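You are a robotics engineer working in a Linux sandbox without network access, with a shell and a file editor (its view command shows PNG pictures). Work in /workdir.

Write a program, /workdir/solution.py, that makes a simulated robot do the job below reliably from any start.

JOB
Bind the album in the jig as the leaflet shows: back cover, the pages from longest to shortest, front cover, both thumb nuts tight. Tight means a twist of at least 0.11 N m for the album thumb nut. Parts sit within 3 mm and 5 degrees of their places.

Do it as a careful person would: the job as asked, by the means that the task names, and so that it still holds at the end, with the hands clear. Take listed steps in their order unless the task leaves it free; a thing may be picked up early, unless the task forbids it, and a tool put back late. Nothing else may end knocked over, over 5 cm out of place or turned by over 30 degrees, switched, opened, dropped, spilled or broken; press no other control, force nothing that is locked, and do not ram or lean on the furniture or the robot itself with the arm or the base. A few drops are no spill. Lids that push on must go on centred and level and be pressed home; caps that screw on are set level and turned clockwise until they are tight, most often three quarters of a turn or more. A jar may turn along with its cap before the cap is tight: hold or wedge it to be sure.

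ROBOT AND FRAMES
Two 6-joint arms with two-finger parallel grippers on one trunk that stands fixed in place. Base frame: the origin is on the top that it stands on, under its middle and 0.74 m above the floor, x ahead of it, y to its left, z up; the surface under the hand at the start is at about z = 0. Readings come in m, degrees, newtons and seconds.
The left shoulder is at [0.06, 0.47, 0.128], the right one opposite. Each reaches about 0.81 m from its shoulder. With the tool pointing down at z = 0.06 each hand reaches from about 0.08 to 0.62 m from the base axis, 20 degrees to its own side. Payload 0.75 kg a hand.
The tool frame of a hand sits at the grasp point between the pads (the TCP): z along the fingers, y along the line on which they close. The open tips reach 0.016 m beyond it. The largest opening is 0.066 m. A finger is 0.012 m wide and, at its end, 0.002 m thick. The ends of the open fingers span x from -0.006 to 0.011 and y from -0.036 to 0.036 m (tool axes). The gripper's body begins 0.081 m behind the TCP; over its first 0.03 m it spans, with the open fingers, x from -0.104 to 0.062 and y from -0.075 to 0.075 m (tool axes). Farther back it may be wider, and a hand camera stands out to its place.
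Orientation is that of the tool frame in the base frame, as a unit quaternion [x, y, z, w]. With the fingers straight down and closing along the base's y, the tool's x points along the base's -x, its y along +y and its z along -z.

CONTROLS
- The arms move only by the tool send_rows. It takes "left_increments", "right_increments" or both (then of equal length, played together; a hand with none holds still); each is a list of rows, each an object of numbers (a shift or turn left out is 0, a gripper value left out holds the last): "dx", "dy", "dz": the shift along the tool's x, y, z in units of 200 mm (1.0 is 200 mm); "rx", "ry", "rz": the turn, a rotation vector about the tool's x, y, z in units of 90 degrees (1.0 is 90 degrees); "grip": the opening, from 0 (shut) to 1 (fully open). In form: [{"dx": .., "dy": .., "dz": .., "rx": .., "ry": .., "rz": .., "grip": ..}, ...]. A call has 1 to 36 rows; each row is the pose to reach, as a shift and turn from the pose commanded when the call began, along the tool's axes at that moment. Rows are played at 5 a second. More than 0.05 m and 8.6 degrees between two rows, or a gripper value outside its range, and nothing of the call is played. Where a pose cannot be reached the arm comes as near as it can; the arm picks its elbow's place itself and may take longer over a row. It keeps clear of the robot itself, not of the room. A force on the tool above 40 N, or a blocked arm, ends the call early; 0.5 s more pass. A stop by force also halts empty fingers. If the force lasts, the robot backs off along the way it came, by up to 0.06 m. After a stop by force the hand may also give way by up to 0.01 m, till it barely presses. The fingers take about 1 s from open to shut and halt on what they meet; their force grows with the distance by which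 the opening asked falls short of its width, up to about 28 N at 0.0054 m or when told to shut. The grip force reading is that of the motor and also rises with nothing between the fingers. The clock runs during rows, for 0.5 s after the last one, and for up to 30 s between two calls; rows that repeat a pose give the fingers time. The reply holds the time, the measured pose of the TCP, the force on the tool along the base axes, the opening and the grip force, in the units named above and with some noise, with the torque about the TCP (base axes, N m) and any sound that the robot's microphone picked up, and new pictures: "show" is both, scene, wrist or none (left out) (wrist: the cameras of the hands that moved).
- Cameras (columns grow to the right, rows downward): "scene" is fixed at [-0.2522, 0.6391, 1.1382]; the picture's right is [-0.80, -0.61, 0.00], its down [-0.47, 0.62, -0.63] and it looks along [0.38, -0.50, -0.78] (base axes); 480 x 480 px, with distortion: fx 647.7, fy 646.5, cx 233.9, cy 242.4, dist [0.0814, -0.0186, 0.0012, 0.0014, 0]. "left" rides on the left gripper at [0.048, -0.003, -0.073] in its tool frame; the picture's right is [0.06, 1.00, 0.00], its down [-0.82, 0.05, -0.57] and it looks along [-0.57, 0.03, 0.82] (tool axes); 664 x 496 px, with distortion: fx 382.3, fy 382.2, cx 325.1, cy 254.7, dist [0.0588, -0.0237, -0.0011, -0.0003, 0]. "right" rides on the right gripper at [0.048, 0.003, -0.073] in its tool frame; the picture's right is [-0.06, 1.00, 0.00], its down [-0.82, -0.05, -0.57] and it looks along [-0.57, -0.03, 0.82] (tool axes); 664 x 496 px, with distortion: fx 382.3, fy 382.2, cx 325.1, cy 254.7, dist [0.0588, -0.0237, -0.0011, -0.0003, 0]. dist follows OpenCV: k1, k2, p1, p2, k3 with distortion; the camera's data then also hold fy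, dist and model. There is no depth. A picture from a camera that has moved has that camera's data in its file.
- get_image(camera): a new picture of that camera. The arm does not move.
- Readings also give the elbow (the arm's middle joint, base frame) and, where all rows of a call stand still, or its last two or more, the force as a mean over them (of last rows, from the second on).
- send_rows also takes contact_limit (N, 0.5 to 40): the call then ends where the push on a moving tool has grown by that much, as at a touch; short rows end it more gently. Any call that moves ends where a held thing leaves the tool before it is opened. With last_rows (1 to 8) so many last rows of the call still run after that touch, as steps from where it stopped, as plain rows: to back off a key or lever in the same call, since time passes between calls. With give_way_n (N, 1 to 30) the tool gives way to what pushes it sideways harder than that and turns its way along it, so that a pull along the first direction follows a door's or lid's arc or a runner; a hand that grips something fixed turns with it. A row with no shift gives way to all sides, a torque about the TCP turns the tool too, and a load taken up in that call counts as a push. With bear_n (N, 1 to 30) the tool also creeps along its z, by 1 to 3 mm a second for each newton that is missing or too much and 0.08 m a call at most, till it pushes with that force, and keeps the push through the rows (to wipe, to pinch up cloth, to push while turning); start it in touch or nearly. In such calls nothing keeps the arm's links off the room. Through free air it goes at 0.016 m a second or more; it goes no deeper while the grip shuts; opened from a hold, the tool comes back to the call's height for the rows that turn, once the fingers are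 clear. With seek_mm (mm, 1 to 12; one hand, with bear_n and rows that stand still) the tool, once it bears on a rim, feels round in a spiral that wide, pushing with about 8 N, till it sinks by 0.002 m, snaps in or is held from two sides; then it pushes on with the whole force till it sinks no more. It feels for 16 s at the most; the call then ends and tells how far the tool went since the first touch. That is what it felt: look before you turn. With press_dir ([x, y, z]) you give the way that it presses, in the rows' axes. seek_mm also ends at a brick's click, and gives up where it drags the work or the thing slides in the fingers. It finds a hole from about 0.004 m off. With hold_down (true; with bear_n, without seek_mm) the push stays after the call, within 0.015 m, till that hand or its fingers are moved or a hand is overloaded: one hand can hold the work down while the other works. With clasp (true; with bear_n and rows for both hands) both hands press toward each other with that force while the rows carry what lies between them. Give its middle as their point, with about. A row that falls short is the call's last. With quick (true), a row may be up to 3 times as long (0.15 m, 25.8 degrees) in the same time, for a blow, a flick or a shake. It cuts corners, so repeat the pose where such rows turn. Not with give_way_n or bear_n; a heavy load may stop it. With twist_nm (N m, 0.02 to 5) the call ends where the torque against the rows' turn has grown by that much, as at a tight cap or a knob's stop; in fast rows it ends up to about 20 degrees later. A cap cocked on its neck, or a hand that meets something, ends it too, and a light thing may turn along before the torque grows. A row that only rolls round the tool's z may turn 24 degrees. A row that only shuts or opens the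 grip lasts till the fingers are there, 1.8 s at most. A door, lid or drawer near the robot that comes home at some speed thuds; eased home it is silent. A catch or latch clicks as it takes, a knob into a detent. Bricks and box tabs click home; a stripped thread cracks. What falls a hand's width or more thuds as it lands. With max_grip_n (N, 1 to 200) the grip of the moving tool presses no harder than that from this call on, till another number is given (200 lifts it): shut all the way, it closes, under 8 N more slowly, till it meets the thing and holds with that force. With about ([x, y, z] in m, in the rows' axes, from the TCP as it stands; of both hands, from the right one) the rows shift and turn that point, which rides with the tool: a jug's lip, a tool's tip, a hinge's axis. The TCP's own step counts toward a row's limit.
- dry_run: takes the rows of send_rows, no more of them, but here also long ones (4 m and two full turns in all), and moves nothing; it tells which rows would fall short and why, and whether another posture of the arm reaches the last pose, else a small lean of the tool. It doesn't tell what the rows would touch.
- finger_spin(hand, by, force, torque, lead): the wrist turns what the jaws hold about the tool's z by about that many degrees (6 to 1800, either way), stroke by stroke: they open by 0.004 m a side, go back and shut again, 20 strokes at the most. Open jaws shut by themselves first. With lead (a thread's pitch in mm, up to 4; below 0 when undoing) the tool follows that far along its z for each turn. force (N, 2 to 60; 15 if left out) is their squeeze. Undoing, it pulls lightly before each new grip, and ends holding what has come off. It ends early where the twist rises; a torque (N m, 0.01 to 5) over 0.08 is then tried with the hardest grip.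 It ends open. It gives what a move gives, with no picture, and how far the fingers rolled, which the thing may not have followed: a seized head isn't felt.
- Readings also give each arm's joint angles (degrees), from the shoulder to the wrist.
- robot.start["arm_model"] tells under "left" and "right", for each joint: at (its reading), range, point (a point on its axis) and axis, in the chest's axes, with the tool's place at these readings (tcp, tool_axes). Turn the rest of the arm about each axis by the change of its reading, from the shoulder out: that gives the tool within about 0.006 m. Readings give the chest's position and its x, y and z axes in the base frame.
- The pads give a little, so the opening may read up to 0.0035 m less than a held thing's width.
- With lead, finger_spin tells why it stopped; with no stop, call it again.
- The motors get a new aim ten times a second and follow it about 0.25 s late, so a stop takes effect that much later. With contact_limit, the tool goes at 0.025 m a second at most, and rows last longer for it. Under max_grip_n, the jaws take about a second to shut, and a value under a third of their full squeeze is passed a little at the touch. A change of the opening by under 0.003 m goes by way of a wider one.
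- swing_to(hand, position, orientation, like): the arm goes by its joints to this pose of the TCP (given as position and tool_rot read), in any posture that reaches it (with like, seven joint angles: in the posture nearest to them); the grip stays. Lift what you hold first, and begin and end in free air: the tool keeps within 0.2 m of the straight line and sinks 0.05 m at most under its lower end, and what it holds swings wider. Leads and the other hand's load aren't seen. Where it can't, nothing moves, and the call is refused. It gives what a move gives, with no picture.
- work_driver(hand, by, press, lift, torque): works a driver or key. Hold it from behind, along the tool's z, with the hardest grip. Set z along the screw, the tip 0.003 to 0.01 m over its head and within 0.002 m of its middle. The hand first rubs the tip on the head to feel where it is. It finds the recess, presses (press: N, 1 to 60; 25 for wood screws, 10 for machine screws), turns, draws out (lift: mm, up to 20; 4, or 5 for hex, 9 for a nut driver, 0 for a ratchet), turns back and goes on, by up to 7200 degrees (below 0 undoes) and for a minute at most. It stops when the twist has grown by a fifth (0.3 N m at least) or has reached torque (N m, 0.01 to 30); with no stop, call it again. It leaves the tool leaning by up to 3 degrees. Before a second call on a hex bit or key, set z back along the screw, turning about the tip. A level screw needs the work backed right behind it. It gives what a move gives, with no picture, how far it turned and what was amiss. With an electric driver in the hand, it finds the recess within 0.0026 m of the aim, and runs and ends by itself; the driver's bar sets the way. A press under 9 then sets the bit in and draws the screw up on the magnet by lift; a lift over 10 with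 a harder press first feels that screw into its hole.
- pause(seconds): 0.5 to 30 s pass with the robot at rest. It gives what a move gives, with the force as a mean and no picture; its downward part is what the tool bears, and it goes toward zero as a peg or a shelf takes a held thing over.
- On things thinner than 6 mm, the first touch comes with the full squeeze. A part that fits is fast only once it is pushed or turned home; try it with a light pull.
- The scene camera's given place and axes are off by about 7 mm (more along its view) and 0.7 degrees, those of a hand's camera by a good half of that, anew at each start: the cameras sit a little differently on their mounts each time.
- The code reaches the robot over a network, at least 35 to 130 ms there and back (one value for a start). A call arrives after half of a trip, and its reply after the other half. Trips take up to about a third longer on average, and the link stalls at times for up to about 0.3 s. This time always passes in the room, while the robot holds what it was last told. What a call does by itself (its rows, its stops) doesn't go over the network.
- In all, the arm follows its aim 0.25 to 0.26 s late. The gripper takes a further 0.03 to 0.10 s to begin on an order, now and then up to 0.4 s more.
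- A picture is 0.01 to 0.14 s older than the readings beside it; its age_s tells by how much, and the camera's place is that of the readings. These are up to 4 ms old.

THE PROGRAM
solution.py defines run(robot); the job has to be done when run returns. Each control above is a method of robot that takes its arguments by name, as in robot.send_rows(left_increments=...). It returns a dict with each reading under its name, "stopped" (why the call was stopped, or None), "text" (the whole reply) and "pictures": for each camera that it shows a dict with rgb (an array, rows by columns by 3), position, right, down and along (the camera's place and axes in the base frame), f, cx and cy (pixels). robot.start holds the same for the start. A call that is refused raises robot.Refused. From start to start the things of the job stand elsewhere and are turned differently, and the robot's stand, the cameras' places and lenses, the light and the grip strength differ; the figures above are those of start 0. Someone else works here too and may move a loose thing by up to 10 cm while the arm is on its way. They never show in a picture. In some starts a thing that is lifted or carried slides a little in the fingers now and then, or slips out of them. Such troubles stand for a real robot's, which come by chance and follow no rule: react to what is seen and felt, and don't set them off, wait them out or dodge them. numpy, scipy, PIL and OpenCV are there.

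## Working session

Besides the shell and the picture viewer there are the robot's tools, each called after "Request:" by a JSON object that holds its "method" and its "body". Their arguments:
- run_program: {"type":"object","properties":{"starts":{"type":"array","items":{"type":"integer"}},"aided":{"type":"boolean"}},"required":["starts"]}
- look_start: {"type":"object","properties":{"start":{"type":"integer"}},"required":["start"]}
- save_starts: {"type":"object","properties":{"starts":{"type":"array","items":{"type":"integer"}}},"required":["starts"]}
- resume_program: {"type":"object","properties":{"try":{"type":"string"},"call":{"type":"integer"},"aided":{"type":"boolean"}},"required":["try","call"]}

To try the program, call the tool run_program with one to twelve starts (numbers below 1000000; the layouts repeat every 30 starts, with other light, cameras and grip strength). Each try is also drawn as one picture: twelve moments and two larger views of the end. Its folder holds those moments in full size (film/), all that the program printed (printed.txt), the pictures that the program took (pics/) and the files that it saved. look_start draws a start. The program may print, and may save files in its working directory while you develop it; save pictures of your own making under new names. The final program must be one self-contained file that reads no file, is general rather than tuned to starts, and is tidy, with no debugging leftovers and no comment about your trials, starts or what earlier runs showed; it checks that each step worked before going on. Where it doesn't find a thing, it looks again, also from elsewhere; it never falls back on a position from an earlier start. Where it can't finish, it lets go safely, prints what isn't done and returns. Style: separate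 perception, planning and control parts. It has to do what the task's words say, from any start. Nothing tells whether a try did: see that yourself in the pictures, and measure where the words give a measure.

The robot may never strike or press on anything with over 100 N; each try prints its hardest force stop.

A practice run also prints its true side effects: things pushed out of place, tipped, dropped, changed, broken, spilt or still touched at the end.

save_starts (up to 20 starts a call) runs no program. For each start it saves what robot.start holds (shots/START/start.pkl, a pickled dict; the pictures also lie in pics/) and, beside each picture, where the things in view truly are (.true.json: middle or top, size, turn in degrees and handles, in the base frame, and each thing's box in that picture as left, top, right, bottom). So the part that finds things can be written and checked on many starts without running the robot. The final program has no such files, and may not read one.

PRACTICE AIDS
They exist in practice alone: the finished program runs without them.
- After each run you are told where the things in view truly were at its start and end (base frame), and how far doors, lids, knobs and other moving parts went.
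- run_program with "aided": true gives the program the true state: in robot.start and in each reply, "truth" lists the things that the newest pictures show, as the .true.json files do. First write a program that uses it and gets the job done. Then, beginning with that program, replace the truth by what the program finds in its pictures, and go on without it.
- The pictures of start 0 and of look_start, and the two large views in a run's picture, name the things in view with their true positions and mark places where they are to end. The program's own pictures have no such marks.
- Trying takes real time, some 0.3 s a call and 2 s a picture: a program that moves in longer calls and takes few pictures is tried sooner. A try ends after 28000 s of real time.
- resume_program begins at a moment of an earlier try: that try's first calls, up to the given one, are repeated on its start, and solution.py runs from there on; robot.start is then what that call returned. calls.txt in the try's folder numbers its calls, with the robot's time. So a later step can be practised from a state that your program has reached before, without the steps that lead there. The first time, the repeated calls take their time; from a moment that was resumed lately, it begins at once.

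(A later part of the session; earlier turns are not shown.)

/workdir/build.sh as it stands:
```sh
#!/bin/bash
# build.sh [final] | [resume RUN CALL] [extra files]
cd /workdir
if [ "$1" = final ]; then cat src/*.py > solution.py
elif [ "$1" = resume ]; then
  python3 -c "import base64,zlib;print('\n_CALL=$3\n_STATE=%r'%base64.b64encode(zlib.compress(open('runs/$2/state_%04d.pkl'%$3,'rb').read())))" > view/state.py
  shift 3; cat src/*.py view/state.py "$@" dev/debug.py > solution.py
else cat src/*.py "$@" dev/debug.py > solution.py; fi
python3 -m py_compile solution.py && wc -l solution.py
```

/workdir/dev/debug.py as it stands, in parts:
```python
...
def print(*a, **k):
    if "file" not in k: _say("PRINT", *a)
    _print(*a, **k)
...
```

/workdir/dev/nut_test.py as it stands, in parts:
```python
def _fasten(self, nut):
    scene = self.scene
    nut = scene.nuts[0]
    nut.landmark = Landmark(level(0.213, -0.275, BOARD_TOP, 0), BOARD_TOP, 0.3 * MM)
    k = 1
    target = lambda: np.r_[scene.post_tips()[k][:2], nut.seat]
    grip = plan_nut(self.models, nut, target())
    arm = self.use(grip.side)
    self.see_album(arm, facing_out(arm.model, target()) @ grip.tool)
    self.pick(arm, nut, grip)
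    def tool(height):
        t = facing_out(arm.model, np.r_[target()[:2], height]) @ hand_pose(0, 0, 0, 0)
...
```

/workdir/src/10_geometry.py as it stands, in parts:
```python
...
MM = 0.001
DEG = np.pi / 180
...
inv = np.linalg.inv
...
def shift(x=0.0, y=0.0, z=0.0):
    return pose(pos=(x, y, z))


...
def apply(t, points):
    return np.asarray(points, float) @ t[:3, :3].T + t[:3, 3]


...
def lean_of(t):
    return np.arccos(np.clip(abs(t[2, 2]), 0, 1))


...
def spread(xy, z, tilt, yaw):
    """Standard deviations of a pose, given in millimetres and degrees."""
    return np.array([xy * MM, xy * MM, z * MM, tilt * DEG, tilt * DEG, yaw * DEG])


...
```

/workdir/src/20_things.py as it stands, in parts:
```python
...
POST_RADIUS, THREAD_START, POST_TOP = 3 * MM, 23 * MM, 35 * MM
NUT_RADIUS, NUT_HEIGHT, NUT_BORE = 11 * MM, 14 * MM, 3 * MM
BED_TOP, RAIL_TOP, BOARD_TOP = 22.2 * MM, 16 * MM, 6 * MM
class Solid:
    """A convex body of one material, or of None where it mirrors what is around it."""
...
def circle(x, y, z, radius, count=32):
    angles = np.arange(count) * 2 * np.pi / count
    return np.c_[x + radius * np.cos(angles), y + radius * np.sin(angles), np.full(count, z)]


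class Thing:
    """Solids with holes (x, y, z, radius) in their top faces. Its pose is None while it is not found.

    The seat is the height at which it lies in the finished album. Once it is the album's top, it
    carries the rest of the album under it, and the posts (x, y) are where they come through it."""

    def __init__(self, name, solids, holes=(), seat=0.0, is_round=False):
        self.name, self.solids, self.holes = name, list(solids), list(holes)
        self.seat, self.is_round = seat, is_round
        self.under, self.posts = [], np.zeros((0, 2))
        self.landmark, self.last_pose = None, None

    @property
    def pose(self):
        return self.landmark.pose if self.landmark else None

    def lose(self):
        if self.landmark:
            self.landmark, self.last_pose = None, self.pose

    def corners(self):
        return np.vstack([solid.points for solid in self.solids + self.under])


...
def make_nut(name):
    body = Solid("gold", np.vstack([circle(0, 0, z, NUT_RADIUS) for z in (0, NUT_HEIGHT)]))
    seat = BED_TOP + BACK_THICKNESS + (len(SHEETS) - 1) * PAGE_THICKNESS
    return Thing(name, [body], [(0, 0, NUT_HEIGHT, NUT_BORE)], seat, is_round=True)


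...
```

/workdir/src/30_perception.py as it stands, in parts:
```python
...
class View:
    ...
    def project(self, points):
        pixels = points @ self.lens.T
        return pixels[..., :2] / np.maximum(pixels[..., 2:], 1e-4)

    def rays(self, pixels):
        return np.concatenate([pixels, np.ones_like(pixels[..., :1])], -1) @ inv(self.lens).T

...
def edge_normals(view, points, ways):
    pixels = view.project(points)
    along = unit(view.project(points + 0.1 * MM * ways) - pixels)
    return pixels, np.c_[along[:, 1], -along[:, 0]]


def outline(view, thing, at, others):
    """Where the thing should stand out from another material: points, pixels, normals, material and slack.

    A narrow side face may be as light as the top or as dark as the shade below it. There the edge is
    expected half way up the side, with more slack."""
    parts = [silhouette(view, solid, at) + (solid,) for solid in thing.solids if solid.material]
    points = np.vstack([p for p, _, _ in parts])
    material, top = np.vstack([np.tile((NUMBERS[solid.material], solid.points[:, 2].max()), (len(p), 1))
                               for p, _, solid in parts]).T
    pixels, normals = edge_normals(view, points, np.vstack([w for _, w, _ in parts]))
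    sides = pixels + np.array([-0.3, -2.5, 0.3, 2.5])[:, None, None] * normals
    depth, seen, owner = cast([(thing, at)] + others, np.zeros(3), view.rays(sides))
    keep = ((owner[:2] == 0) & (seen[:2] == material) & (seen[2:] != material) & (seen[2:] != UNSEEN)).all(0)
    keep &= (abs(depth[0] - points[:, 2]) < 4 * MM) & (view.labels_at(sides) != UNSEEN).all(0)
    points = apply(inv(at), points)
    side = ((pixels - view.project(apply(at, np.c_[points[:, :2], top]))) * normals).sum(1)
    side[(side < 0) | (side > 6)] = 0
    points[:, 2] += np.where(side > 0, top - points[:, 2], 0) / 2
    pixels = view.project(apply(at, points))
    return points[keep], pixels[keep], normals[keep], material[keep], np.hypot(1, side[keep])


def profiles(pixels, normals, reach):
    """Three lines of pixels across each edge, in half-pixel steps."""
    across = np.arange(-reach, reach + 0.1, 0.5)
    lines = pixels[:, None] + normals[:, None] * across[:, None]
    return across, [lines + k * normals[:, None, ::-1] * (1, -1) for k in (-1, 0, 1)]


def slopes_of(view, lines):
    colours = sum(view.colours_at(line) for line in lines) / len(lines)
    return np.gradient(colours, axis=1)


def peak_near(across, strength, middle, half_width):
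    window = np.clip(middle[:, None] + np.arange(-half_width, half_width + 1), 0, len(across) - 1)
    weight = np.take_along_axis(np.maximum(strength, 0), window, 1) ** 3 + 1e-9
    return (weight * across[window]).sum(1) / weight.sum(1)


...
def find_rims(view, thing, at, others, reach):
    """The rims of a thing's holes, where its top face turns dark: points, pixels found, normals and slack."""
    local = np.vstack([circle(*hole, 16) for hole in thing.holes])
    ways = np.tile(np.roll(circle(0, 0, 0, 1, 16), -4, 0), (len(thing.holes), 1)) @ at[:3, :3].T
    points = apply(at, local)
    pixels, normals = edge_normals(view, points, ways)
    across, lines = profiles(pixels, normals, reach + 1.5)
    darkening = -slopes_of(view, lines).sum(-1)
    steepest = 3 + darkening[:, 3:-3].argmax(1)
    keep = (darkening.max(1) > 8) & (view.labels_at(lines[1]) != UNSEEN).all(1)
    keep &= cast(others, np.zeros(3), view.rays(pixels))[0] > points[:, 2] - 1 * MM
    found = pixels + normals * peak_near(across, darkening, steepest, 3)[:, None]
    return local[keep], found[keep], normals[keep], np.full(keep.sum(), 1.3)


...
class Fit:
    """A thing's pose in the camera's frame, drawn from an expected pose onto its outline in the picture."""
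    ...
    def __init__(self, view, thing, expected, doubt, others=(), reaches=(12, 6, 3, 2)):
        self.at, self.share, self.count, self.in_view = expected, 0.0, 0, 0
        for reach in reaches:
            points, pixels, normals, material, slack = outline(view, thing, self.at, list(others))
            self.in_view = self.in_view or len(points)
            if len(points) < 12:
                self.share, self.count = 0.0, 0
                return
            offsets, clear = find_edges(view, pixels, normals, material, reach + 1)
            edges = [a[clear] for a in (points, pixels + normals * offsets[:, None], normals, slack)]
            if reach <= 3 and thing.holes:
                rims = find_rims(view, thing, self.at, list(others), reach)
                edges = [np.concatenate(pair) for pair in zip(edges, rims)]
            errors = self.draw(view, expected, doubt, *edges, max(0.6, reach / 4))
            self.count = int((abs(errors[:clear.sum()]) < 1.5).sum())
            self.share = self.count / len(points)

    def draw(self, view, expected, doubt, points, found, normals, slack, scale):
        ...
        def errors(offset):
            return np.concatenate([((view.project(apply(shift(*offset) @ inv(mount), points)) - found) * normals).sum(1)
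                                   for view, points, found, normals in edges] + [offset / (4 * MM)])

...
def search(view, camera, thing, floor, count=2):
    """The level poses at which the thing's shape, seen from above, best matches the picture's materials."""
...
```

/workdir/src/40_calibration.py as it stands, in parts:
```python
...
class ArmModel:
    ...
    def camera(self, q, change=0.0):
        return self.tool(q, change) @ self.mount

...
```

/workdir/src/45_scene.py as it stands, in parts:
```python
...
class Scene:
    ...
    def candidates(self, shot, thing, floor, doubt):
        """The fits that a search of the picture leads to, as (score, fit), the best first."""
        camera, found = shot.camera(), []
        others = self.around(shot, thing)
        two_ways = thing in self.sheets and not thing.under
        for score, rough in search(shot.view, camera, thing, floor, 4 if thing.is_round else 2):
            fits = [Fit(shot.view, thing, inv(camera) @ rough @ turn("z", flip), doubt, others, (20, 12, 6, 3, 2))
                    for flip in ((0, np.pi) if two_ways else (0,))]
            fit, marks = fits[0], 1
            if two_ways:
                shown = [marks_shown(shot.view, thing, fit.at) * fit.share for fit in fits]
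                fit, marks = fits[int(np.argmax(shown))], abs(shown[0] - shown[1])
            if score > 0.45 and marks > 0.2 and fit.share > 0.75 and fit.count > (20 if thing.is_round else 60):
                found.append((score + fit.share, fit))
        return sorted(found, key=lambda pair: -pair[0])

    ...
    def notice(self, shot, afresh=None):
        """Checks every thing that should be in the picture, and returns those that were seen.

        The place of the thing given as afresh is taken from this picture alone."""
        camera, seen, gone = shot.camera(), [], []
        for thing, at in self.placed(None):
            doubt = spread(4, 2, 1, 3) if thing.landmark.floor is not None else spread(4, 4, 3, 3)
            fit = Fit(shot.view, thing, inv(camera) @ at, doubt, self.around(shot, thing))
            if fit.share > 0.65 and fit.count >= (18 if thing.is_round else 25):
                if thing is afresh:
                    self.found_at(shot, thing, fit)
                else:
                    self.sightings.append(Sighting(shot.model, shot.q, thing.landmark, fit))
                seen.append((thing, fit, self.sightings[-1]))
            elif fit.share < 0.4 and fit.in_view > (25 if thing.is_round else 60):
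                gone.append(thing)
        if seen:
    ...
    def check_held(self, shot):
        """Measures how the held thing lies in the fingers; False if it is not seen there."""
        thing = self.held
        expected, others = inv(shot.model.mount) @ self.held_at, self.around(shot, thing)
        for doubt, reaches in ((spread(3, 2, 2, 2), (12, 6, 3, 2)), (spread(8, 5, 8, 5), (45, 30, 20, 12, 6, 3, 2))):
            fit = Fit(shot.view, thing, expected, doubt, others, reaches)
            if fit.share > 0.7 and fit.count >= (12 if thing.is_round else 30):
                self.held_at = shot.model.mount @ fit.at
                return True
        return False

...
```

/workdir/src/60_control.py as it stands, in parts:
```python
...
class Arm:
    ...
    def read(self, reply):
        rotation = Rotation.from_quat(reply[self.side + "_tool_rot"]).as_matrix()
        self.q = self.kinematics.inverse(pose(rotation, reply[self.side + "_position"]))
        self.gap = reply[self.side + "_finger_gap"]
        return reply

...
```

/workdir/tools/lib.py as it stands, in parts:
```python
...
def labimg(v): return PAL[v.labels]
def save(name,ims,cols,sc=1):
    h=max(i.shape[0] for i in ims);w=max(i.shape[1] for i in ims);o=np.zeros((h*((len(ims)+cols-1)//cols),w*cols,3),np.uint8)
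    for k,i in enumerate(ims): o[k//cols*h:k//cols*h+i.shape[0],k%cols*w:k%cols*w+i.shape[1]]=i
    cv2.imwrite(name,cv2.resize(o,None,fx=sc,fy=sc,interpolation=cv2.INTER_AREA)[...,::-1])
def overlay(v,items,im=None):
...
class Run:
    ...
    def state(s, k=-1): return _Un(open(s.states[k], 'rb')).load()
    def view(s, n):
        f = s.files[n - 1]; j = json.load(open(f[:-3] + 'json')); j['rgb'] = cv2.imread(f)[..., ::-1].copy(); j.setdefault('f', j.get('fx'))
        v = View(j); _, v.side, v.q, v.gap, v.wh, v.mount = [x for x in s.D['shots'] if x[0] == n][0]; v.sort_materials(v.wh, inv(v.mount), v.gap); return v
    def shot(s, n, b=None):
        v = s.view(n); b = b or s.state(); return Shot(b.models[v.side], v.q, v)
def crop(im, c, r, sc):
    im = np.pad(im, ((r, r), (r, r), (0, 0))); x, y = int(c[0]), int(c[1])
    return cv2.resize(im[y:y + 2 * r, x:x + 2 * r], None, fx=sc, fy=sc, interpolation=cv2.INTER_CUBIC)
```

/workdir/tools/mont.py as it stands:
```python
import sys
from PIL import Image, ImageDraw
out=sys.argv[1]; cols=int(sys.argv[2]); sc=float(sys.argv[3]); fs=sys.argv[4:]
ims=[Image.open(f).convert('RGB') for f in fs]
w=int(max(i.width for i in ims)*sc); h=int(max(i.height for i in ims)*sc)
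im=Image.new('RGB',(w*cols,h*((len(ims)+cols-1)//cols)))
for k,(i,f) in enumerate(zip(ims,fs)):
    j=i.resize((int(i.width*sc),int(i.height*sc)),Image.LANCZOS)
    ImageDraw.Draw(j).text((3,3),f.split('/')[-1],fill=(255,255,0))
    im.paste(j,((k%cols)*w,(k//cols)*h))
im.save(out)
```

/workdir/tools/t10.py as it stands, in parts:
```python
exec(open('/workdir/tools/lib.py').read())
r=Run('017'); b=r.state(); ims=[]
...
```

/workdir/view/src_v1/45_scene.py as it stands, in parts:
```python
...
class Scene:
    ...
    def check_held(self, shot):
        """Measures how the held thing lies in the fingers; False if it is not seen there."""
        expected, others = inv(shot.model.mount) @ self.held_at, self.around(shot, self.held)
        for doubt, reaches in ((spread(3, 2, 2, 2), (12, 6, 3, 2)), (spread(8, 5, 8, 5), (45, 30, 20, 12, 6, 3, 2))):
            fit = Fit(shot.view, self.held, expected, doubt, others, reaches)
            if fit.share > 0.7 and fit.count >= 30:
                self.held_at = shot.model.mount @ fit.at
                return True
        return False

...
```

View /workdir/view/m.png

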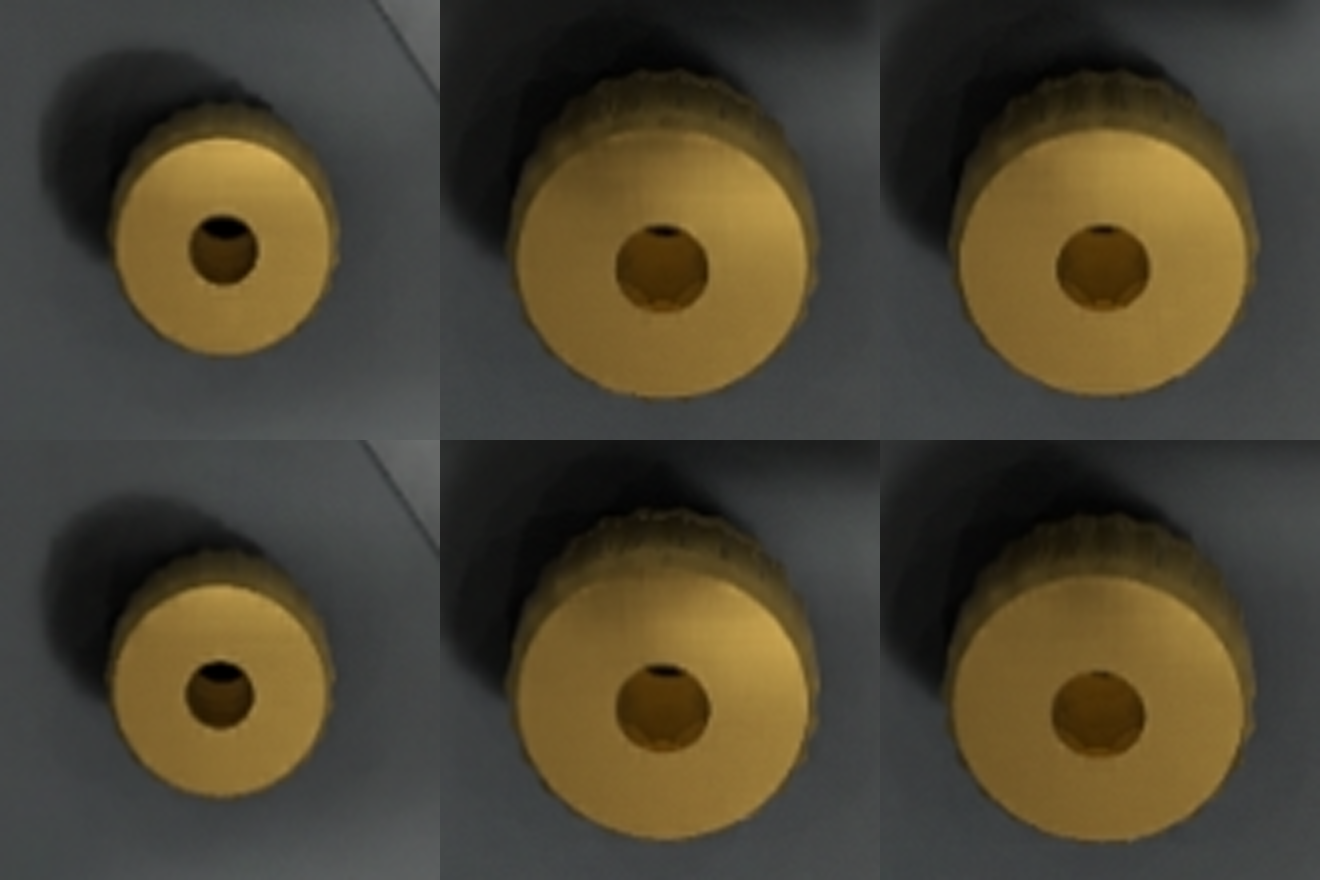

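```bash
cd /workdir && cat > tools/t11.py <<'EOF'
exec(open('/workdir/tools/lib.py').read())
r=Run('017'); b=r.state(); ims=[]
shots=[r.shot(n,b) for n in (11,12,14,15,17,18,21)]
def rim(v,at,rad,z,sgn,reach):
    local=circle(0,0,z,rad,48); ways=np.roll(circle(0,0,0,1,48),-12,0)@at[:3,:3].T
    px,nm=edge_normals(v,apply(at,local),ways); nm=nm*sgn
    ac,lines=profiles(px,nm,reach); dk=-slopes_of(v,lines).sum(-1); st=3+dk[:,3:-3].argmax(1)
    return px+nm*peak_near(ac,dk,st,3)[:,None], dk.max(1)>8
for sh in shots:
    v=sh.view; cam=sh.camera(); out=[]
    for rad,sgn in ((9.7,-1),(3.1,1)):
        c=np.array([0.2135,-0.2748]); R=rad*MM
        for reach in (8,5,3,3):
            p,ok=rim(v,inv(cam)@shift(*c,0),R,0.020,sgn,reach)
            d=v.rays(p[ok])@cam[:3,:3].T; P=(cam[:3,3]+d*((0.020-cam[2,3])/d[:,2:]))[:,:2]
            s=least_squares(lambda x:(np.linalg.norm(P-x[:2],axis=1)-x[2])/MM,np.r_[c,R],loss='cauchy',f_scale=0.15,x_scale=MM); c,R=s.x[:2],s.x[2]
        out+= [*c/MM,R/MM,np.median(abs(s.fun))]
    print(np.array(out), cam[2,3])
    if len(ims)<6 and sh in shots[:2]+shots[3:4]:
        im=crop(v.rgb.astype(np.uint8),v.project(apply(inv(cam),[*c,0.013])),55,4); c0=v.project(apply(inv(cam),[*c,0.013])).astype(int)
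        for rad,z,col in ((11,6,(255,0,0)),(10.3,6,(0,255,0)),(11,18.5,(255,0,0)),(10.3,18.5,(0,255,0))):
            for p in v.project(apply(inv(cam),circle(*c,z*MM,rad*MM,40))): cv2.circle(im,tuple(((p-c0+55+0.5)*4*16-8).astype(int)),16,col,-1,cv2.LINE_AA,4)
        ims+=[im,crop(labimg(v),c0,55,4)]
save('view/m.png',ims[::2]+ims[1::2],3)
EOF
python3 tools/t11.py
```

```text
[ 213.27 -274.63   10.01    0.02  213.27 -274.61    3.23    0.01] 0.16634299491190027
[ 213.42 -274.53   10.      0.02  213.42 -274.54    3.26    0.02] 0.11961365789671782
[ 213.48 -274.55   10.02    0.02  213.51 -274.53    3.23    0.01] 0.16358136057940087
[ 213.27 -274.62   10.01    0.01  213.26 -274.66    3.27    0.02] 0.11983933181694972
[ 213.73 -274.42   10.04    0.02  213.78 -274.39    3.22    0.02] 0.16552827050671
[ 213.41 -274.42   10.02    0.03  213.4  -274.47    3.26    0.02] 0.1196365972716409
[ 213.64 -274.45   10.02    0.02  213.64 -274.48    3.26    0.02] 0.11746228219348023
```

View /workdir/view/m.png

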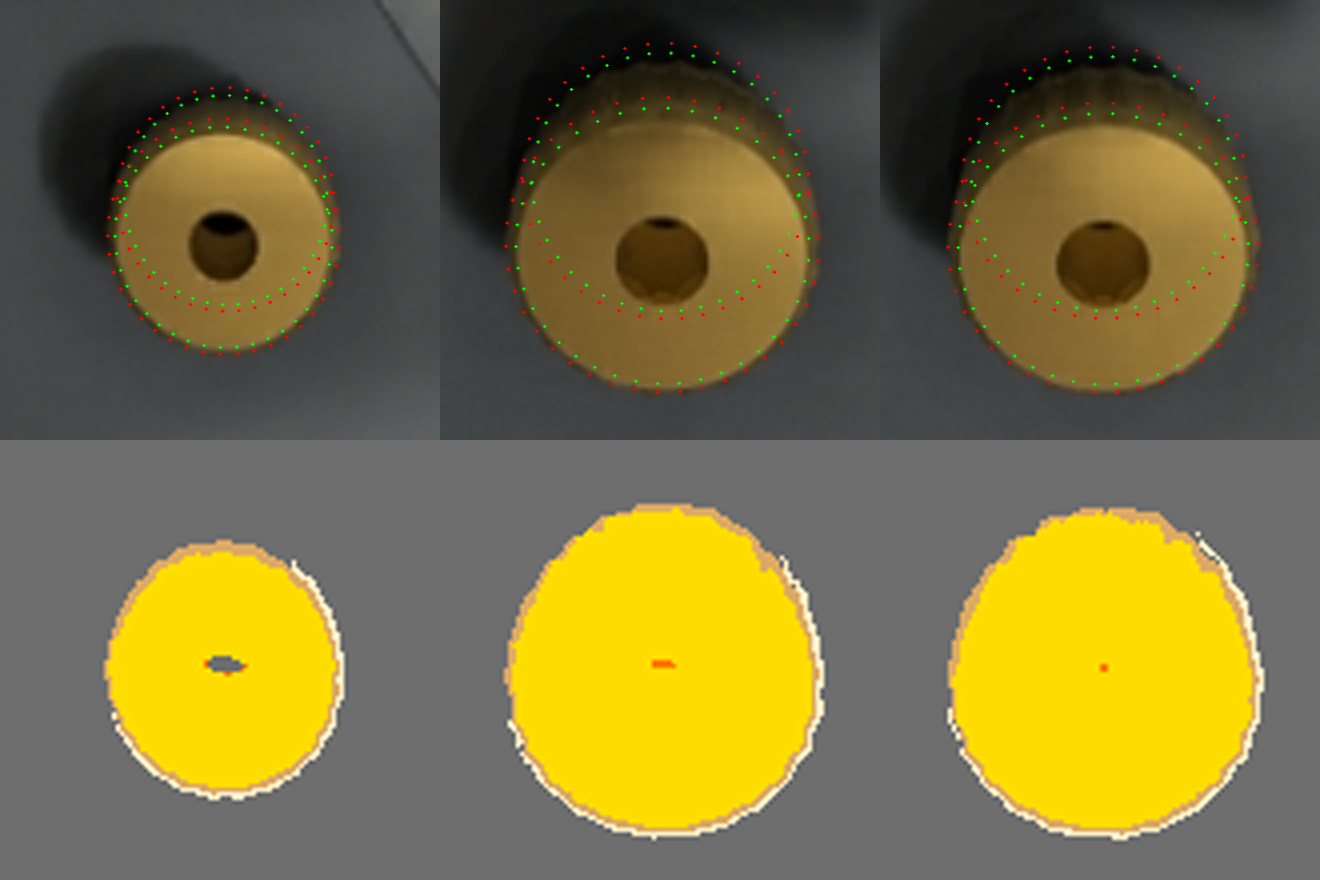

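```bash
cd /workdir && python3 - <<'EOF'
import re
def sub(f,a,b,n=1):
    s=open(f).read(); assert a in s,(f,a); open(f,'w').write(s.replace(a,b) if n==0 else s.replace(a,b,n))
T='src/20_things.py'; P='src/30_perception.py'
sub(T,'NUT_RADIUS, NUT_HEIGHT, NUT_BORE = 11 * MM, 14 * MM, 3 * MM','NUT_RADIUS, NUT_HEIGHT, NUT_FACE, NUT_BORE = 10.6 * MM, 14 * MM, 10 * MM, 3.26 * MM')
sub(T,'''    """Solids with holes (x, y, z, radius) in their top faces. Its pose is None while it is not found.

''','''    """Some solids, whose pose is None while they are not found.

    Holes are (x, y, z, radius) in the top face; a negative radius stands for the outer rim of a round face.
''')
sub(T,'''    body = Solid("gold", np.vstack([circle(0, 0, z, NUT_RADIUS) for z in (0, NUT_HEIGHT)]))
''','''    rings = ((0, NUT_FACE - 0.5 * MM), (2 * MM, NUT_RADIUS), (NUT_HEIGHT - 1 * MM, NUT_RADIUS), (NUT_HEIGHT, NUT_FACE))
    body = Solid("gold", np.vstack([circle(0, 0, z, radius) for z, radius in rings]))
''')
sub(T,'[(0, 0, NUT_HEIGHT, NUT_BORE)], seat','[(0, 0, NUT_HEIGHT, NUT_BORE), (0, 0, NUT_HEIGHT, -NUT_FACE)], seat')
sub(P,'''    local = np.vstack([circle(*hole, 16) for hole in thing.holes])
    ways = np.tile(np.roll(circle(0, 0, 0, 1, 16), -4, 0), (len(thing.holes), 1)) @ at[:3, :3].T
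''','''    counts = [16 if hole[3] > 0 else 48 for hole in thing.holes]
    local = np.vstack([circle(*hole, count) for hole, count in zip(thing.holes, counts)])
    ways = np.vstack([np.roll(circle(0, 0, 0, 1, count), -count // 4, 0) for count in counts]) @ at[:3, :3].T
''')
sub(P,'''    return local[keep], found[keep], normals[keep], np.full(keep.sum(), 1.3)''','''    return local[keep], found[keep], normals[keep], np.full(keep.sum(), 0.6 if thing.is_round else 1.3)''')
sub(P,'''    return points[keep], pixels[keep], normals[keep], material[keep], np.hypot(1, side[keep])''','''    slack = np.hypot(1, side + thing.is_round * 0.6 * MM * view.lens[0, 0] / at[2, 3])
    return points[keep], pixels[keep], normals[keep], material[keep], slack[keep]''')
sub(P,'''    side[(side < 0) | (side > 6)] = 0
''','''    side[(side < 0) | (side > 6) | thing.is_round] = 0
''')
sub(P,'''    expected half way up the side, with more slack."""''','''    expected half way up the side, with more slack. A nut's knurled side has more slack too."""''')
EOF
cat > tools/t12.py <<'EOF'
exec(open('/workdir/tools/lib.py').read())
ims=[]
for tag,ns in (('014',(1,2,5,6,7,10,11,67)),('017',(11,12,14,15,17,18,21))):
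    r=Run(tag); b=r.state(); s=b.scene
    for n in ns:
        sh=r.shot(n,b); nut=make_nut('n')
        for t in s.nuts: t.landmark=None
        for sc,fit in s.candidates(sh,nut,BOARD_TOP,spread(6,5,1,1)):
            at=sh.camera()@fit.at
            print(tag,n,'%.2f'%sc,at[:3,3]/MM,'dist %.0f'%(np.linalg.norm(fit.at[:3,3])/MM),'%.2f %d'%(fit.share,fit.count),fit.doubt[:3]/MM, 'lean %.1f'%(lean_of(at)/DEG))
            im=overlay(sh.view,[(nut,fit.at,[])]); ims.append(crop(im,sh.view.project(apply(fit.at,[0,0,0.007])),50,3))
save('view/m.png',ims,5)
EOF
python3 tools/t12.py
```

```text
014 7 1.58 [195.62 149.17  10.26] dist 292 0.87 27 [0.37 0.25 1.43] lean 0.2
017 11 1.75 [ 213.33 -274.54    5.8 ] dist 167 0.88 30 [0.24 0.21 0.46] lean 0.2
017 12 1.76 [ 213.41 -274.53    6.01] dist 122 0.95 36 [0.19 0.19 0.28] lean 0.0
017 14 1.70 [ 213.5  -274.57    6.05] dist 163 0.86 36 [0.25 0.21 0.46] lean 0.2
017 15 1.70 [ 213.23 -274.71    6.13] dist 122 0.93 43 [0.19 0.2  0.29] lean 0.1
017 17 1.68 [ 213.7  -274.41    6.19] dist 166 0.89 31 [0.25 0.23 0.49] lean 0.2
017 18 1.77 [ 213.36 -274.41    6.13] dist 121 0.95 39 [0.19 0.18 0.28] lean 0.3
017 21 1.74 [ 213.63 -274.42    6.09] dist 121 0.98 40 [0.19 0.18 0.28] lean 0.3
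```

View /workdir/view/m.png

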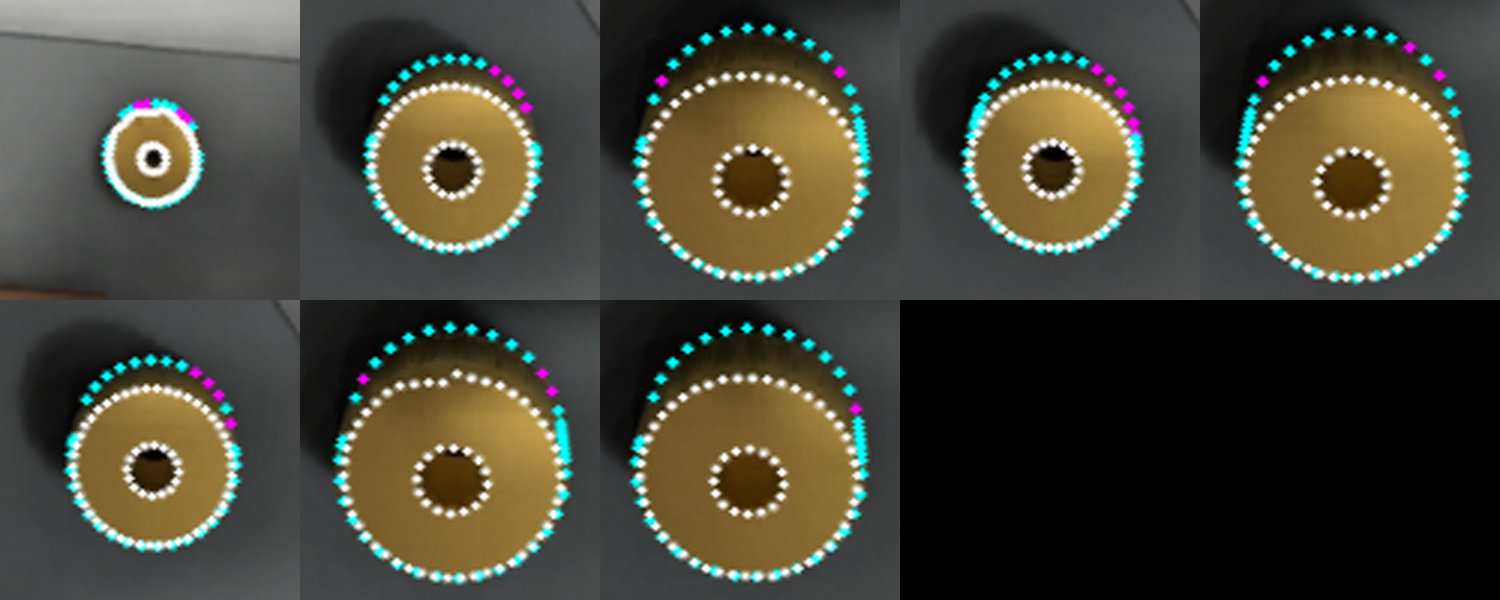

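```bash
cd /workdir && cat > tools/t12.py <<'EOF'
exec(open('/workdir/tools/lib.py').read())
ims=[]
for tag,ns in (('014',(1,2,3,4,5,6,7,8,9,10,11,67)),('017',(1,2,9,10))):
    r=Run(tag); b=r.state(0 if tag=='014' else -1); s=b.scene
    for n in ns:
        sh=r.shot(n,b); nut=make_nut('n')
        for t in s.nuts: t.landmark=None
        for sc,rough in search(sh.view,sh.camera(),nut,BOARD_TOP,4):
            fit=Fit(sh.view,nut,inv(sh.camera())@rough,spread(6,3,1,1),[],(12,6,3,2))
            at=sh.camera()@fit.at
            print(tag,n,'%.2f'%sc,at[:3,3]/MM,'dist %.0f'%(np.linalg.norm(fit.at[:3,3])/MM),'%.2f %d'%(fit.share,fit.count), 'lean %.1f'%(lean_of(at)/DEG))
            im=overlay(sh.view,[(nut,fit.at,[])]); c=sh.view.project(apply(fit.at,[0,0,0.007])); ims+=[crop(sh.view.rgb.astype(np.uint8),c,30,3),crop(im,c,30,3)]
save('view/m.png',ims,8)
EOF
python3 tools/t12.py
```

```text
014 1 0.79 [ 213.83 -274.5     7.5 ] dist 309 0.58 19 lean 0.1
014 2 0.76 [ 214.01 -274.43    5.62] dist 327 0.66 23 lean 0.2
014 3 0.37 [196.56 147.87   6.92] dist 386 0.72 29 lean 0.1
014 7 0.71 [195.45 149.4    9.58] dist 293 0.87 27 lean 0.3
014 8 0.82 [196.71 149.25   7.54] dist 269 0.81 22 lean 0.6
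014 8 0.57 [ 212.86 -271.58   10.05] dist 487 1.00 20 lean 0.1
017 2 0.37 [198.19 144.22   8.5 ] dist 321 0.59 17 lean 0.3
```

View /workdir/view/m.png

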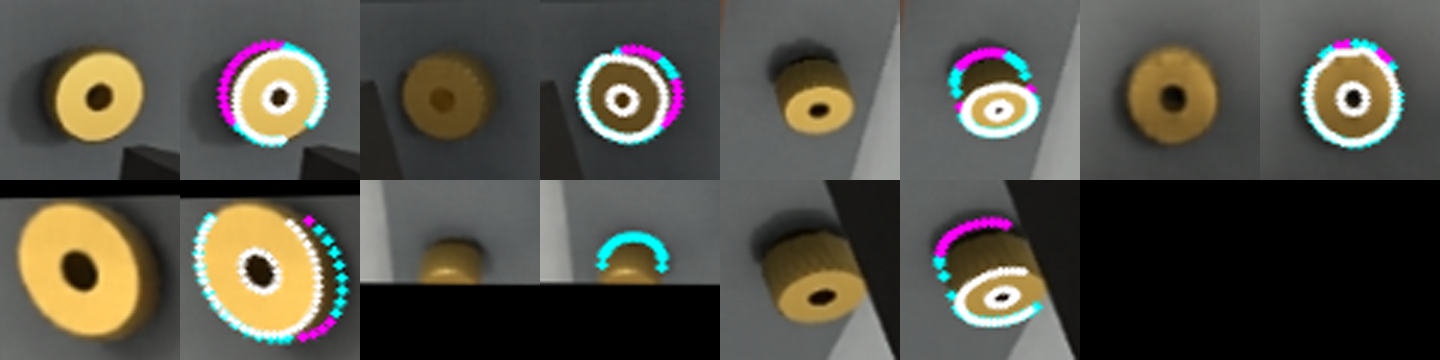

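```bash
cd /workdir && cat > tools/sub.py <<'EOF'
import glob
def sub(f,a,b,n=1):
    f=glob.glob('/workdir/src/%s*.py'%f)[0] if f[:2].isdigit() else f
    s=open(f).read(); assert a in s,(f,a); assert n==0 or s.count(a)==1,(f,a,s.count(a)); open(f,'w').write(s.replace(a,b))
EOF
python3 - <<'EOF'
exec(open('/workdir/tools/sub.py').read())
sub('30','''            self.count = int((abs(errors[:clear.sum()]) < 1.5).sum())
            self.share = self.count / len(points)
''','''            judged = errors if thing.is_round else errors[:clear.sum()]
            self.count = int((abs(judged) < 1.5).sum())
            self.share = self.count / (len(judged) + (~clear).sum())
''')
sub('45','fit.share > 0.75 and fit.count > (20 if thing.is_round else 60):\n                found','fit.share > 0.72 and fit.count > 60:\n                found')
sub('45','fit.count >= (18 if thing.is_round else 25)','fit.count >= (45 if thing.is_round else 25)')
sub('45','fit.count >= (12 if thing.is_round else 30)','fit.count >= 30')
sub('45','fit.share > 0.75 and fit.count > (20 if thing.is_round else 60):\n            self.found_at','fit.share > 0.72 and fit.count > 60:\n            self.found_at')
EOF
python3 tools/t12.py; python3 - <<'EOF'
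s=open('/workdir/dev/nut_test.py').read()
s=s.replace("""    nut = scene.nuts[0]
""","""    scene.things = [t for t in scene.things if not t.is_round]; scene.nuts = [make_nut("n1"), make_nut("n2")]; scene.things += scene.nuts; nut = scene.nuts[0]
    if _D.get("once"): raise SystemExit
    _D["once"] = 1
""")
open('/workdir/dev/nut_test.py','w').write(s)
EOF
ls runs/017_start19/state*; ./build.sh resume 017_start19 438 dev/nut_test.py
```

```text
014 1 0.79 [ 213.83 -274.5     7.5 ] dist 309 0.85 78 lean 0.1
014 2 0.76 [ 214.01 -274.43    5.62] dist 327 0.75 74 lean 0.2
014 3 0.37 [196.56 147.87   6.92] dist 386 0.89 93 lean 0.1
014 7 0.71 [195.45 149.4    9.58] dist 293 0.94 89 lean 0.3
014 8 0.82 [196.71 149.25   7.54] dist 269 0.94 76 lean 0.6
014 8 0.57 [ 212.86 -271.58   10.05] dist 487 1.00 20 lean 0.1
017 2 0.37 [198.19 144.22   8.5 ] dist 321 0.85 67 lean 0.3
runs/017_start19/state_0376.pkl
runs/017_start19/state_0438.pkl
runs/017_start19/state_0447.pkl
runs/017_start19/state_0464.pkl
runs/017_start19/state_0481.pkl
runs/017_start19/state_0491.pkl
runs/017_start19/state_0508.pkl
runs/017_start19/state_0525.pkl
1507 solution.py
```

Request:
{"method": "resume_program", "body": {"try": "017_start19", "call": 438}}

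```text
start 19: the program ran to its end; ended at 906 s after 52 calls; force stops 0; side effects: none; picture: runs/018_start19/film.png
truly, at the start (base frame, m): binding jig middle [0.285, -0.08, 0.013], turned -90.0 degrees; album back cover middle [0.31, 0.097, 0.034], turned -6.0 degrees; album page middle [0.324, -0.398, 0.018], turned -4.0 degrees; album page middle [0.334, -0.246, 0.018], turned -4.0 degrees; album page middle [0.335, 0.323, 0.018], turned -6.0 degrees; album page middle [0.319, -0.473, 0.018], turned -4.0 degrees; album page middle [0.329, -0.322, 0.018], turned -4.0 degrees; album page middle [0.318, 0.172, 0.018], turned -6.0 degrees; album front cover middle [0.326, 0.248, 0.018], turned -6.0 degrees; album thumb nut middle [0.193, 0.148, 0.013], turned -96.0 degrees; album thumb nut middle [0.21, -0.276, 0.013], turned -94.0 degrees; second album board middle [0.302, -0.358, 0.008], turned -94.0 degrees; album leaflet middle [0.567, -0.065, 0.133], turned -87.0 degrees; first album board middle [0.297, 0.213, 0.008], turned -96.0 degrees
truly, at the end (base frame, m): binding jig middle [0.285, -0.08, 0.013], turned -90.0 degrees; album back cover middle [0.283, -0.093, 0.042], turned -90.0 degrees; album page middle [0.283, -0.09, 0.031], turned -90.0 degrees; album page middle [0.283, -0.085, 0.034], turned -90.0 degrees; album page middle [0.284, -0.08, 0.036], turned -90.0 degrees; album page middle [0.284, -0.074, 0.039], turned -90.0 degrees; album page middle [0.284, -0.07, 0.042], turned -90.0 degrees; album page middle [0.283, -0.064, 0.045], turned -90.0 degrees; album front cover middle [0.282, -0.06, 0.048], turned -90.0 degrees; album thumb nut middle [0.193, 0.148, 0.013], turned -96.0 degrees; album thumb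 nut middle [0.302, -0.089, 0.063], turned 155.0 degrees; album leaflet middle [0.567, -0.065, 0.133], turned -87.0 degrees; first album board middle [0.297, 0.213, 0.008], turned -96.0 degrees; second album board middle [0.301, -0.357, 0.008], turned -94.0 degrees
Traceback (most recent call last):
  File "solution.py", line 1503, in run
    try: _run(_Robot(robot))
         ~~~~^^^^^^^^^^^^^^^
  File "solution.py", line 1500, in _run
    b.bind()
    ~~~~~~^^
  File "solution.py", line 1347, in bind
    self.fasten(part) if part.is_round else self.stack(part)
    ~~~~~~~~~~~^^^^^^
  File "solution.py", line 1422, in new
    r = old(self, *a, **k)
  File "solution.py", line 1402, in _fasten
    raise SystemExit
SystemExit
```

```bash
cd /workdir/runs/018_start19; grep -v -E "fit (purple|blue|orange|yellow|green) page" log.txt | cut -c1-420 | sed -n '1,125p'; cd /workdir; python3 tools/mont.py view/m.png 3 0.64 $(ls runs/018_start19/fit_0*.jpg | tail -9)
```

```text
[  0.0 c438 p0] STEP first thumb nut
[633.5 c439 p0]   move r to [ 307.37  -56.39  115.   -122.04    0.  ] err [-1.95 -0.03 -2.18 -0.37 -0.23 -0.39] F [6.0, 7.9, -0.8]
[634.5 c441 p1]   posts [-0.81  0.7  -0.89  0.34]
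[634.5 c441 p1]     fit front cover 1.00 115/116 d [-0.02 -0.05 -0.36  0.24 -0.1   0.21] sd [0.08 0.04 0.18 0.64 0.24 0.09]
[634.5 c441 p1]     fit post 1.00 16/17 d [-0.5   0.79  0.   -0.01 -0.   -0.  ] sd [0.11 0.08 0.1  0.1  0.1  0.1 ]
[634.5 c441 p1]     fit post 0.94 15/16 d [-0.59  0.33 -0.   -0.01  0.   -0.  ] sd [0.08 0.11 0.1  0.1  0.1  0.1 ]
[634.5 c441 p1]   noticed [('front cover', array([287.81, -46.19,  44.68, -90.01,   0.  ]))] misfits [0.99]
[634.5 c441 p1] PICK n1 right [ 213. -275.    6.    0.    0.] grip [ -0.    0.  -19.5   0.    0.    0. ] cost 0.0 lean 0
[637.5 c442 p1]   move r to [ 213.  -275.    96.8 -128.1    0. ] err [ 0.58  2.2   4.23 -0.47 -1.39  0.37] F [2.5, 4.3, 0.4]
[638.5 c444 p2]   posts [-0.81  0.7   1.3  -0.08]
[638.5 c444 p2]     fit front cover 0.97 67/70 d [ 2.89 -0.98  0.76 -0.07 -0.87 -1.19] sd [1.6  0.69 0.75 0.5  0.43 0.47]
[638.5 c444 p2]     fit n1 0.95 93/34 d [ 0.55  0.26  0.12  0.11 -0.05  0.06] sd [0.24 0.22 0.46 0.71 0.76 3.  ]
[638.5 c444 p2]     fit post 1.00 13/14 d [ 2.49 -0.44 -0.09  0.01  0.02  0.  ] sd [0.3  0.19 0.1  0.1  0.1  0.1 ]
[638.5 c444 p2]   noticed [('front cover', array([287.84, -46.31,  44.68, -90.08,   0.01]))] misfits [3.33 0.59]
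[640.4 c445 p2]   move r to [ 213.55 -274.78   53.54 -128.17    0.  ] err [ 1.44  0.09  0.07 -0.35  0.18  0.27] F [0.3, 0.0, 3.6]
[641.5 c447 p3]     fit n1 0.99 100/37 d [-0.12  0.16  0.02  0.03 -0.04 -0.1 ] sd [0.19 0.18 0.28 0.55 0.56 3.  ]
[641.5 c447 p3]   noticed [] misfits [0.73]
[642.8 c448 p3]   move r to [ 213.47 -274.69   48.98 -128.14    0.  ] err [-0.61  0.44 -1.2  -0.26  0.49  0.55] F [0.7, -0.9, 2.6]
[643.7 c449 p3]   move r to [ 213.47 -274.69   44.54 -128.14    0.  ] err [-0.72  0.24  0.94 -0.26  0.23  0.54] F [0.3, 1.4, 2.2]
[643.7 c449 p3]   lowered, left 0.9
[644.9 c450 p3]   move r to [ 213.47 -274.69   38.84 -128.14    0.  ] err [ 0.59 -0.97 -1.2  -0.3   0.59  0.18] F [-0.4, -0.4, 1.1]
[646.0 c451 p3]   move r to [ 213.47 -274.69   31.59 -128.14    0.  ] err [ 1.55  0.64  0.36 -0.17  0.03  0.12] F [1.9, -0.7, 2.8]
[647.2 c452 p3]   move r to [ 213.47 -274.69   25.54 -128.14    0.  ] err [-0.28 -0.64 -1.52 -0.07  0.08 -0.09] F [3.5, 1.6, 4.5]
[647.2 c452 p3]   lowered, left -1.5
[648.7 c453 p3]   opening r 0 -> 0.0204 33.2
[650.0 c454 p3]   move r to [ 212.99 -275.53   43.82 -127.64    0.1 ] err [-0.78  2.38  2.51 -0.16 -0.72 -0.08] F [0.6, -1.3, -4.2]
[651.1 c456 p4]     fit n1 1.00 57/24 d [ 1.12 -0.12 -0.43 -0.44 -1.15 -0.  ] sd [0.29 0.11 0.29 0.46 0.57 2.  ]
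[651.1 c456 p4]   held True [  1.43  -0.04 -18.44  -0.52   1.23  -0.09]
[653.0 c457 p4]   move r to [ 212.31 -273.05   98.7  -127.56    0.68] err [-1.84 -0.84  0.79 -0.08 -0.05 -0.11] F [0.9, -0.4, -4.1]
[655.6 c458 p4]   move r to [ 323.03  -62.93  103.41 -122.15    0.  ] err [ 5.48 -4.07 -3.72 -0.47  0.74  0.11] F [-5.9, -8.0, -1.5]
[656.6 c460 p5]     fit n1 0.97 39/24 d [ 0.17 -0.03  0.05 -0.15 -0.9   0.  ] sd [0.24 0.19 0.29 0.75 0.58 2.  ]
[656.6 c460 p5]   held True [  1.31  -0.06 -18.42  -0.67   2.13  -0.08]
[656.6 c460 p5]   posts [-0.81  0.7  -0.96  0.77]
[656.6 c460 p5]     fit front cover 1.00 88/87 d [-0.14  0.05 -0.43  0.2   0.05 -0.01] sd [0.07 0.04 0.24 0.75 0.17 0.06]
[656.6 c460 p5]     fit post 0.95 18/20 d [-2.25  0.85  0.   -0.01 -0.02  0.  ] sd [0.08 0.06 0.1  0.1  0.1  0.1 ]
[656.6 c460 p5]   noticed [('front cover', array([287.86, -46.25,  44.65, -90.09,   0.01]))] misfits [1.16]
[658.1 c461 p5]   move r to [ 306.39  -76.93  102.55 -122.09    0.  ] err [-3.15  0.55 -4.1  -0.36  0.7  -0.09] F [4.5, 8.5, -0.8]
[659.2 c462 p5]   move r to [ 306.39  -76.93   93.5  -122.09    0.  ] err [ 0.36 -0.18  1.89 -0.33 -0.07 -0.1 ] F [5.3, 8.4, -1.1]
[660.6 c463 p5]   move r to [ 306.39  -76.93   88.55 -122.09    0.  ] err [-0.66  1.24  0.65 -0.27 -0.43 -0.36] F [0.9, 0.7, 2.4]
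[660.6 c463 p5]   lowered, left 0.7
[661.6 c465 p6]     fit n1 1.00 39/22 d [-0.11 -0.1   0.05 -0.37  0.33  0.02] sd [0.26 0.16 0.28 0.67 0.58 2.  ]
[661.6 c465 p6]   held True [  1.3   -0.08 -18.36  -1.04   1.79  -0.08]
[661.6 c465 p6]   posts [-0.81  0.7  -0.96  0.77]
[661.6 c465 p6]     fit front cover 0.94 89/95 d [ 0.13  0.04  0.4  -0.16 -0.86  0.22] sd [0.07 0.06 0.26 0.88 0.32 0.07]
[661.6 c465 p6]   noticed [('front cover', array([287.88, -46.26,  44.68, -90.04,   0.02]))] misfits [3.14]
[663.1 c466 p6]   move r to [ 306.41  -76.77   82.51 -122.09    0.  ] err [ 0.43  0.38  1.47 -0.08 -0.33 -0.26] F [0.1, 1.0, 1.9]
[664.1 c467 p6]   move r to [ 306.41  -76.77   82.51 -122.09    0.  ] err [ 0.23  0.09 -0.34 -0.08 -0.33 -0.26] F [0.9, 0.6, 2.0]
[664.1 c467 p6]   lowered, left -0.3
[665.2 c469 p7]     fit n1 1.00 40/21 d [-0.07 -0.03  0.02 -0.14  0.23  0.03] sd [0.27 0.16 0.28 0.62 0.61 2.  ]
[665.2 c469 p7]   held True [  1.31  -0.09 -18.33  -1.18   1.56  -0.05]
[666.2 c470 p7]   move r to [ 306.42  -76.69   79.31 -122.09    0.  ] err [-0.18 -0.69  0.25 -0.13 -0.23 -0.27] F [-0.1, 0.3, 2.3]
[667.2 c471 p7]   move r to [ 306.42  -76.69   76.84 -122.09    0.  ] err [ 0.32 -0.29  0.31 -0.13 -0.23 -0.27] F [-0.1, -0.7, 2.0]
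[668.1 c472 p7]   move r to [ 306.42  -76.69   74.37 -122.09    0.  ] err [ 0.52  0.22  0.79 -0.13 -0.23 -0.11] F [-1.2, 0.5, 1.9]
[669.1 c473 p7]   move r to [ 306.42  -76.69   72.87 -122.09    0.  ] err [ 0.62  0.12  0.3  -0.08 -0.33 -0.11] F [1.1, 0.8, 2.6]
[670.0 c474 p7]   move r to [ 306.42  -76.69   70.77 -122.09    0.  ] err [ 0.62  0.21  0.7  -0.23 -0.54 -0.11] F [0.0, 1.1, 4.2]
[671.0 c475 p7]   move r to [ 306.42  -76.69   68.73 -122.09    0.  ] err [ 0.83  0.31  2.65 -0.27 -0.69  0.04] F [-0.4, 1.1, 9.3]
[671.9 c476 p7]   move r to [ 306.42  -76.69   68.68 -122.09    0.  ] err [ 1.03  0.62  2.66 -0.24 -0.02 -0.11] F [-5.1, -8.5, 6.2]
[671.9 c476 p7]   lowered, left 5.4
[673.0 c478 p8]     fit n1 0.98 41/24 d [ 0.17  0.2  -0.09  0.82 -0.29 -0.  ] sd [0.26 0.2  0.29 0.78 0.59 2.  ]
[673.0 c478 p8]   held True [  1.38  -0.02 -18.43  -0.36   1.85  -0.03]
[753.3 c479 p8] finger_spin {'hand': 'right', 'by': 720, 'lead': 1.0, 'torque': 0.16} STOPPED the arm has no room for the strokes
[753.3 c479 p8]    TEXT ['fingers rolled: 152.0', 'strokes: 5', 'stopped: the arm has no room for the strokes']
[753.3 c479 p8] spin t: 753.3
left_position: [0.266, 0.4672, 0.1991]
left_tool_rot: [-0.056, 0.997, -0.048, 0.002]
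left_ft_force: [0.4, 0.0, -0.9]
left_mean force: [0.14, 0.1, 0.01]
left_torque: [-0.01, 0.0, 0.02]
left_finger_gap: 0.0657
left_grip_force: 0.0
left_joint angles: [-4.6, -29.2, 0.0, 123.2, 5.5, 86.0, 1.4]
left_elbow: [-0.0355, 0.4615, 0.4196]
right_position: [0.3074, -0.0752, 0.0626]
right_tool_rot: [0.858, 0.513, -0.015, -0.008]
right_ft_force: [-0.3, 0.2, 2.9]
right_mean force: [0.28, 0.95, 3.16]
right_torque: [0.09, 0.06, 0.09]
right_finger_gap: 0.0192
right_grip_force: 14.7
right_joint angles: [57.3, 26.9, 0.0, 83.8, 1.6, 70.3, 175.0]
right_elbow: [0.1618, -0.3109, 0.3683]
chest position: [0.0001, -0.0, 0.1278]
chest axes: [[1.0, 0.0, 0.0], [0.0, 1.0, 0.0], [0.0, 0.0, 1.0]]
fingers rolled: 152.0
strokes: 5
stopped: the arm has no room for the strokes [309.85 -71.83  64.74  60.02   1.79]
[822.4 c482 p9] finger_spin {'hand': 'right', 'by': 720, 'lead': 1.0, 'torque': 0.16}  None
[822.4 c482 p9]    TEXT ['fingers rolled: 3.0', 'strokes: 3']
[822.4 c482 p9] spin t: 822.4
left_position: [0.266, 0.4672, 0.1991]
left_tool_rot: [-0.056, 0.997, -0.048, 0.002]
left_ft_force: [-0.1, -0.3, -0.1]
left_mean force: [0.16, -0.1, 0.01]
left_torque: [0.03, 0.01, -0.02]
left_finger_gap: 0.0657
left_grip_force: 0.0
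left_joint angles: [-4.6, -29.2, 0.0, 123.2, 5.5, 86.0, 1.4]
left_elbow: [-0.0355, 0.4615, 0.4196]
right_position: [0.31, -0.0742, 0.064]
right_tool_rot: [0.866, 0.499, -0.037, -0.016]
right_ft_force: [1.3, 1.9, 2.1]
right_mean force: [0.35, 0.44, 1.06]
right_torque: [-0.05, 0.04, 0.14]
right_finger_gap: 0.0661
right_grip_force: 0.1
right_joint angles: [56.2, 28.5, 0.0, 81.0, 3.7, 73.6, 175.1]
right_elbow: [0.1652, -0.3081, 0.3632]
chest position: [0.0001, -0.0, 0.1278]
chest axes: [[1.0, 0.0, 0.0], [0.0, 1.0, 0.0], [0.0, 0.0, 1.0]]
fingers rolled: 3.0
strokes: 3 [312.56 -70.9   66.05  58.21   4.26]
[902.4 c485 p10] finger_spin {'hand': 'right', 'by': 720, 'lead': 1.0, 'torque': 0.16} STOPPED the grip shut on nothing
[902.4 c485 p10]    TEXT ['fingers rolled: 2.0', 'strokes: 2', 'stopped: the grip shut on nothing']
[902.4 c485 p10] spin t: 902.4
left_position: [0.266, 0.4672, 0.1991]
left_tool_rot: [-0.056, 0.997, -0.048, 0.002]
left_ft_force: [0.1, 0.1, 0.3]
left_mean force: [-0.05, 0.13, 0.18]
left_torque: [0.0, 0.0, 0.02]
left_finger_gap: 0.0657
left_grip_force: 0.0
left_joint angles: [-4.6, -29.2, 0.0, 123.2, 5.5, 86.0, 1.4]
left_elbow: [-0.0355, 0.4615, 0.4196]
right_position: [0.3139, -0.0714, 0.0647]
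right_tool_rot: [0.868, 0.494, -0.044, -0.025]
```

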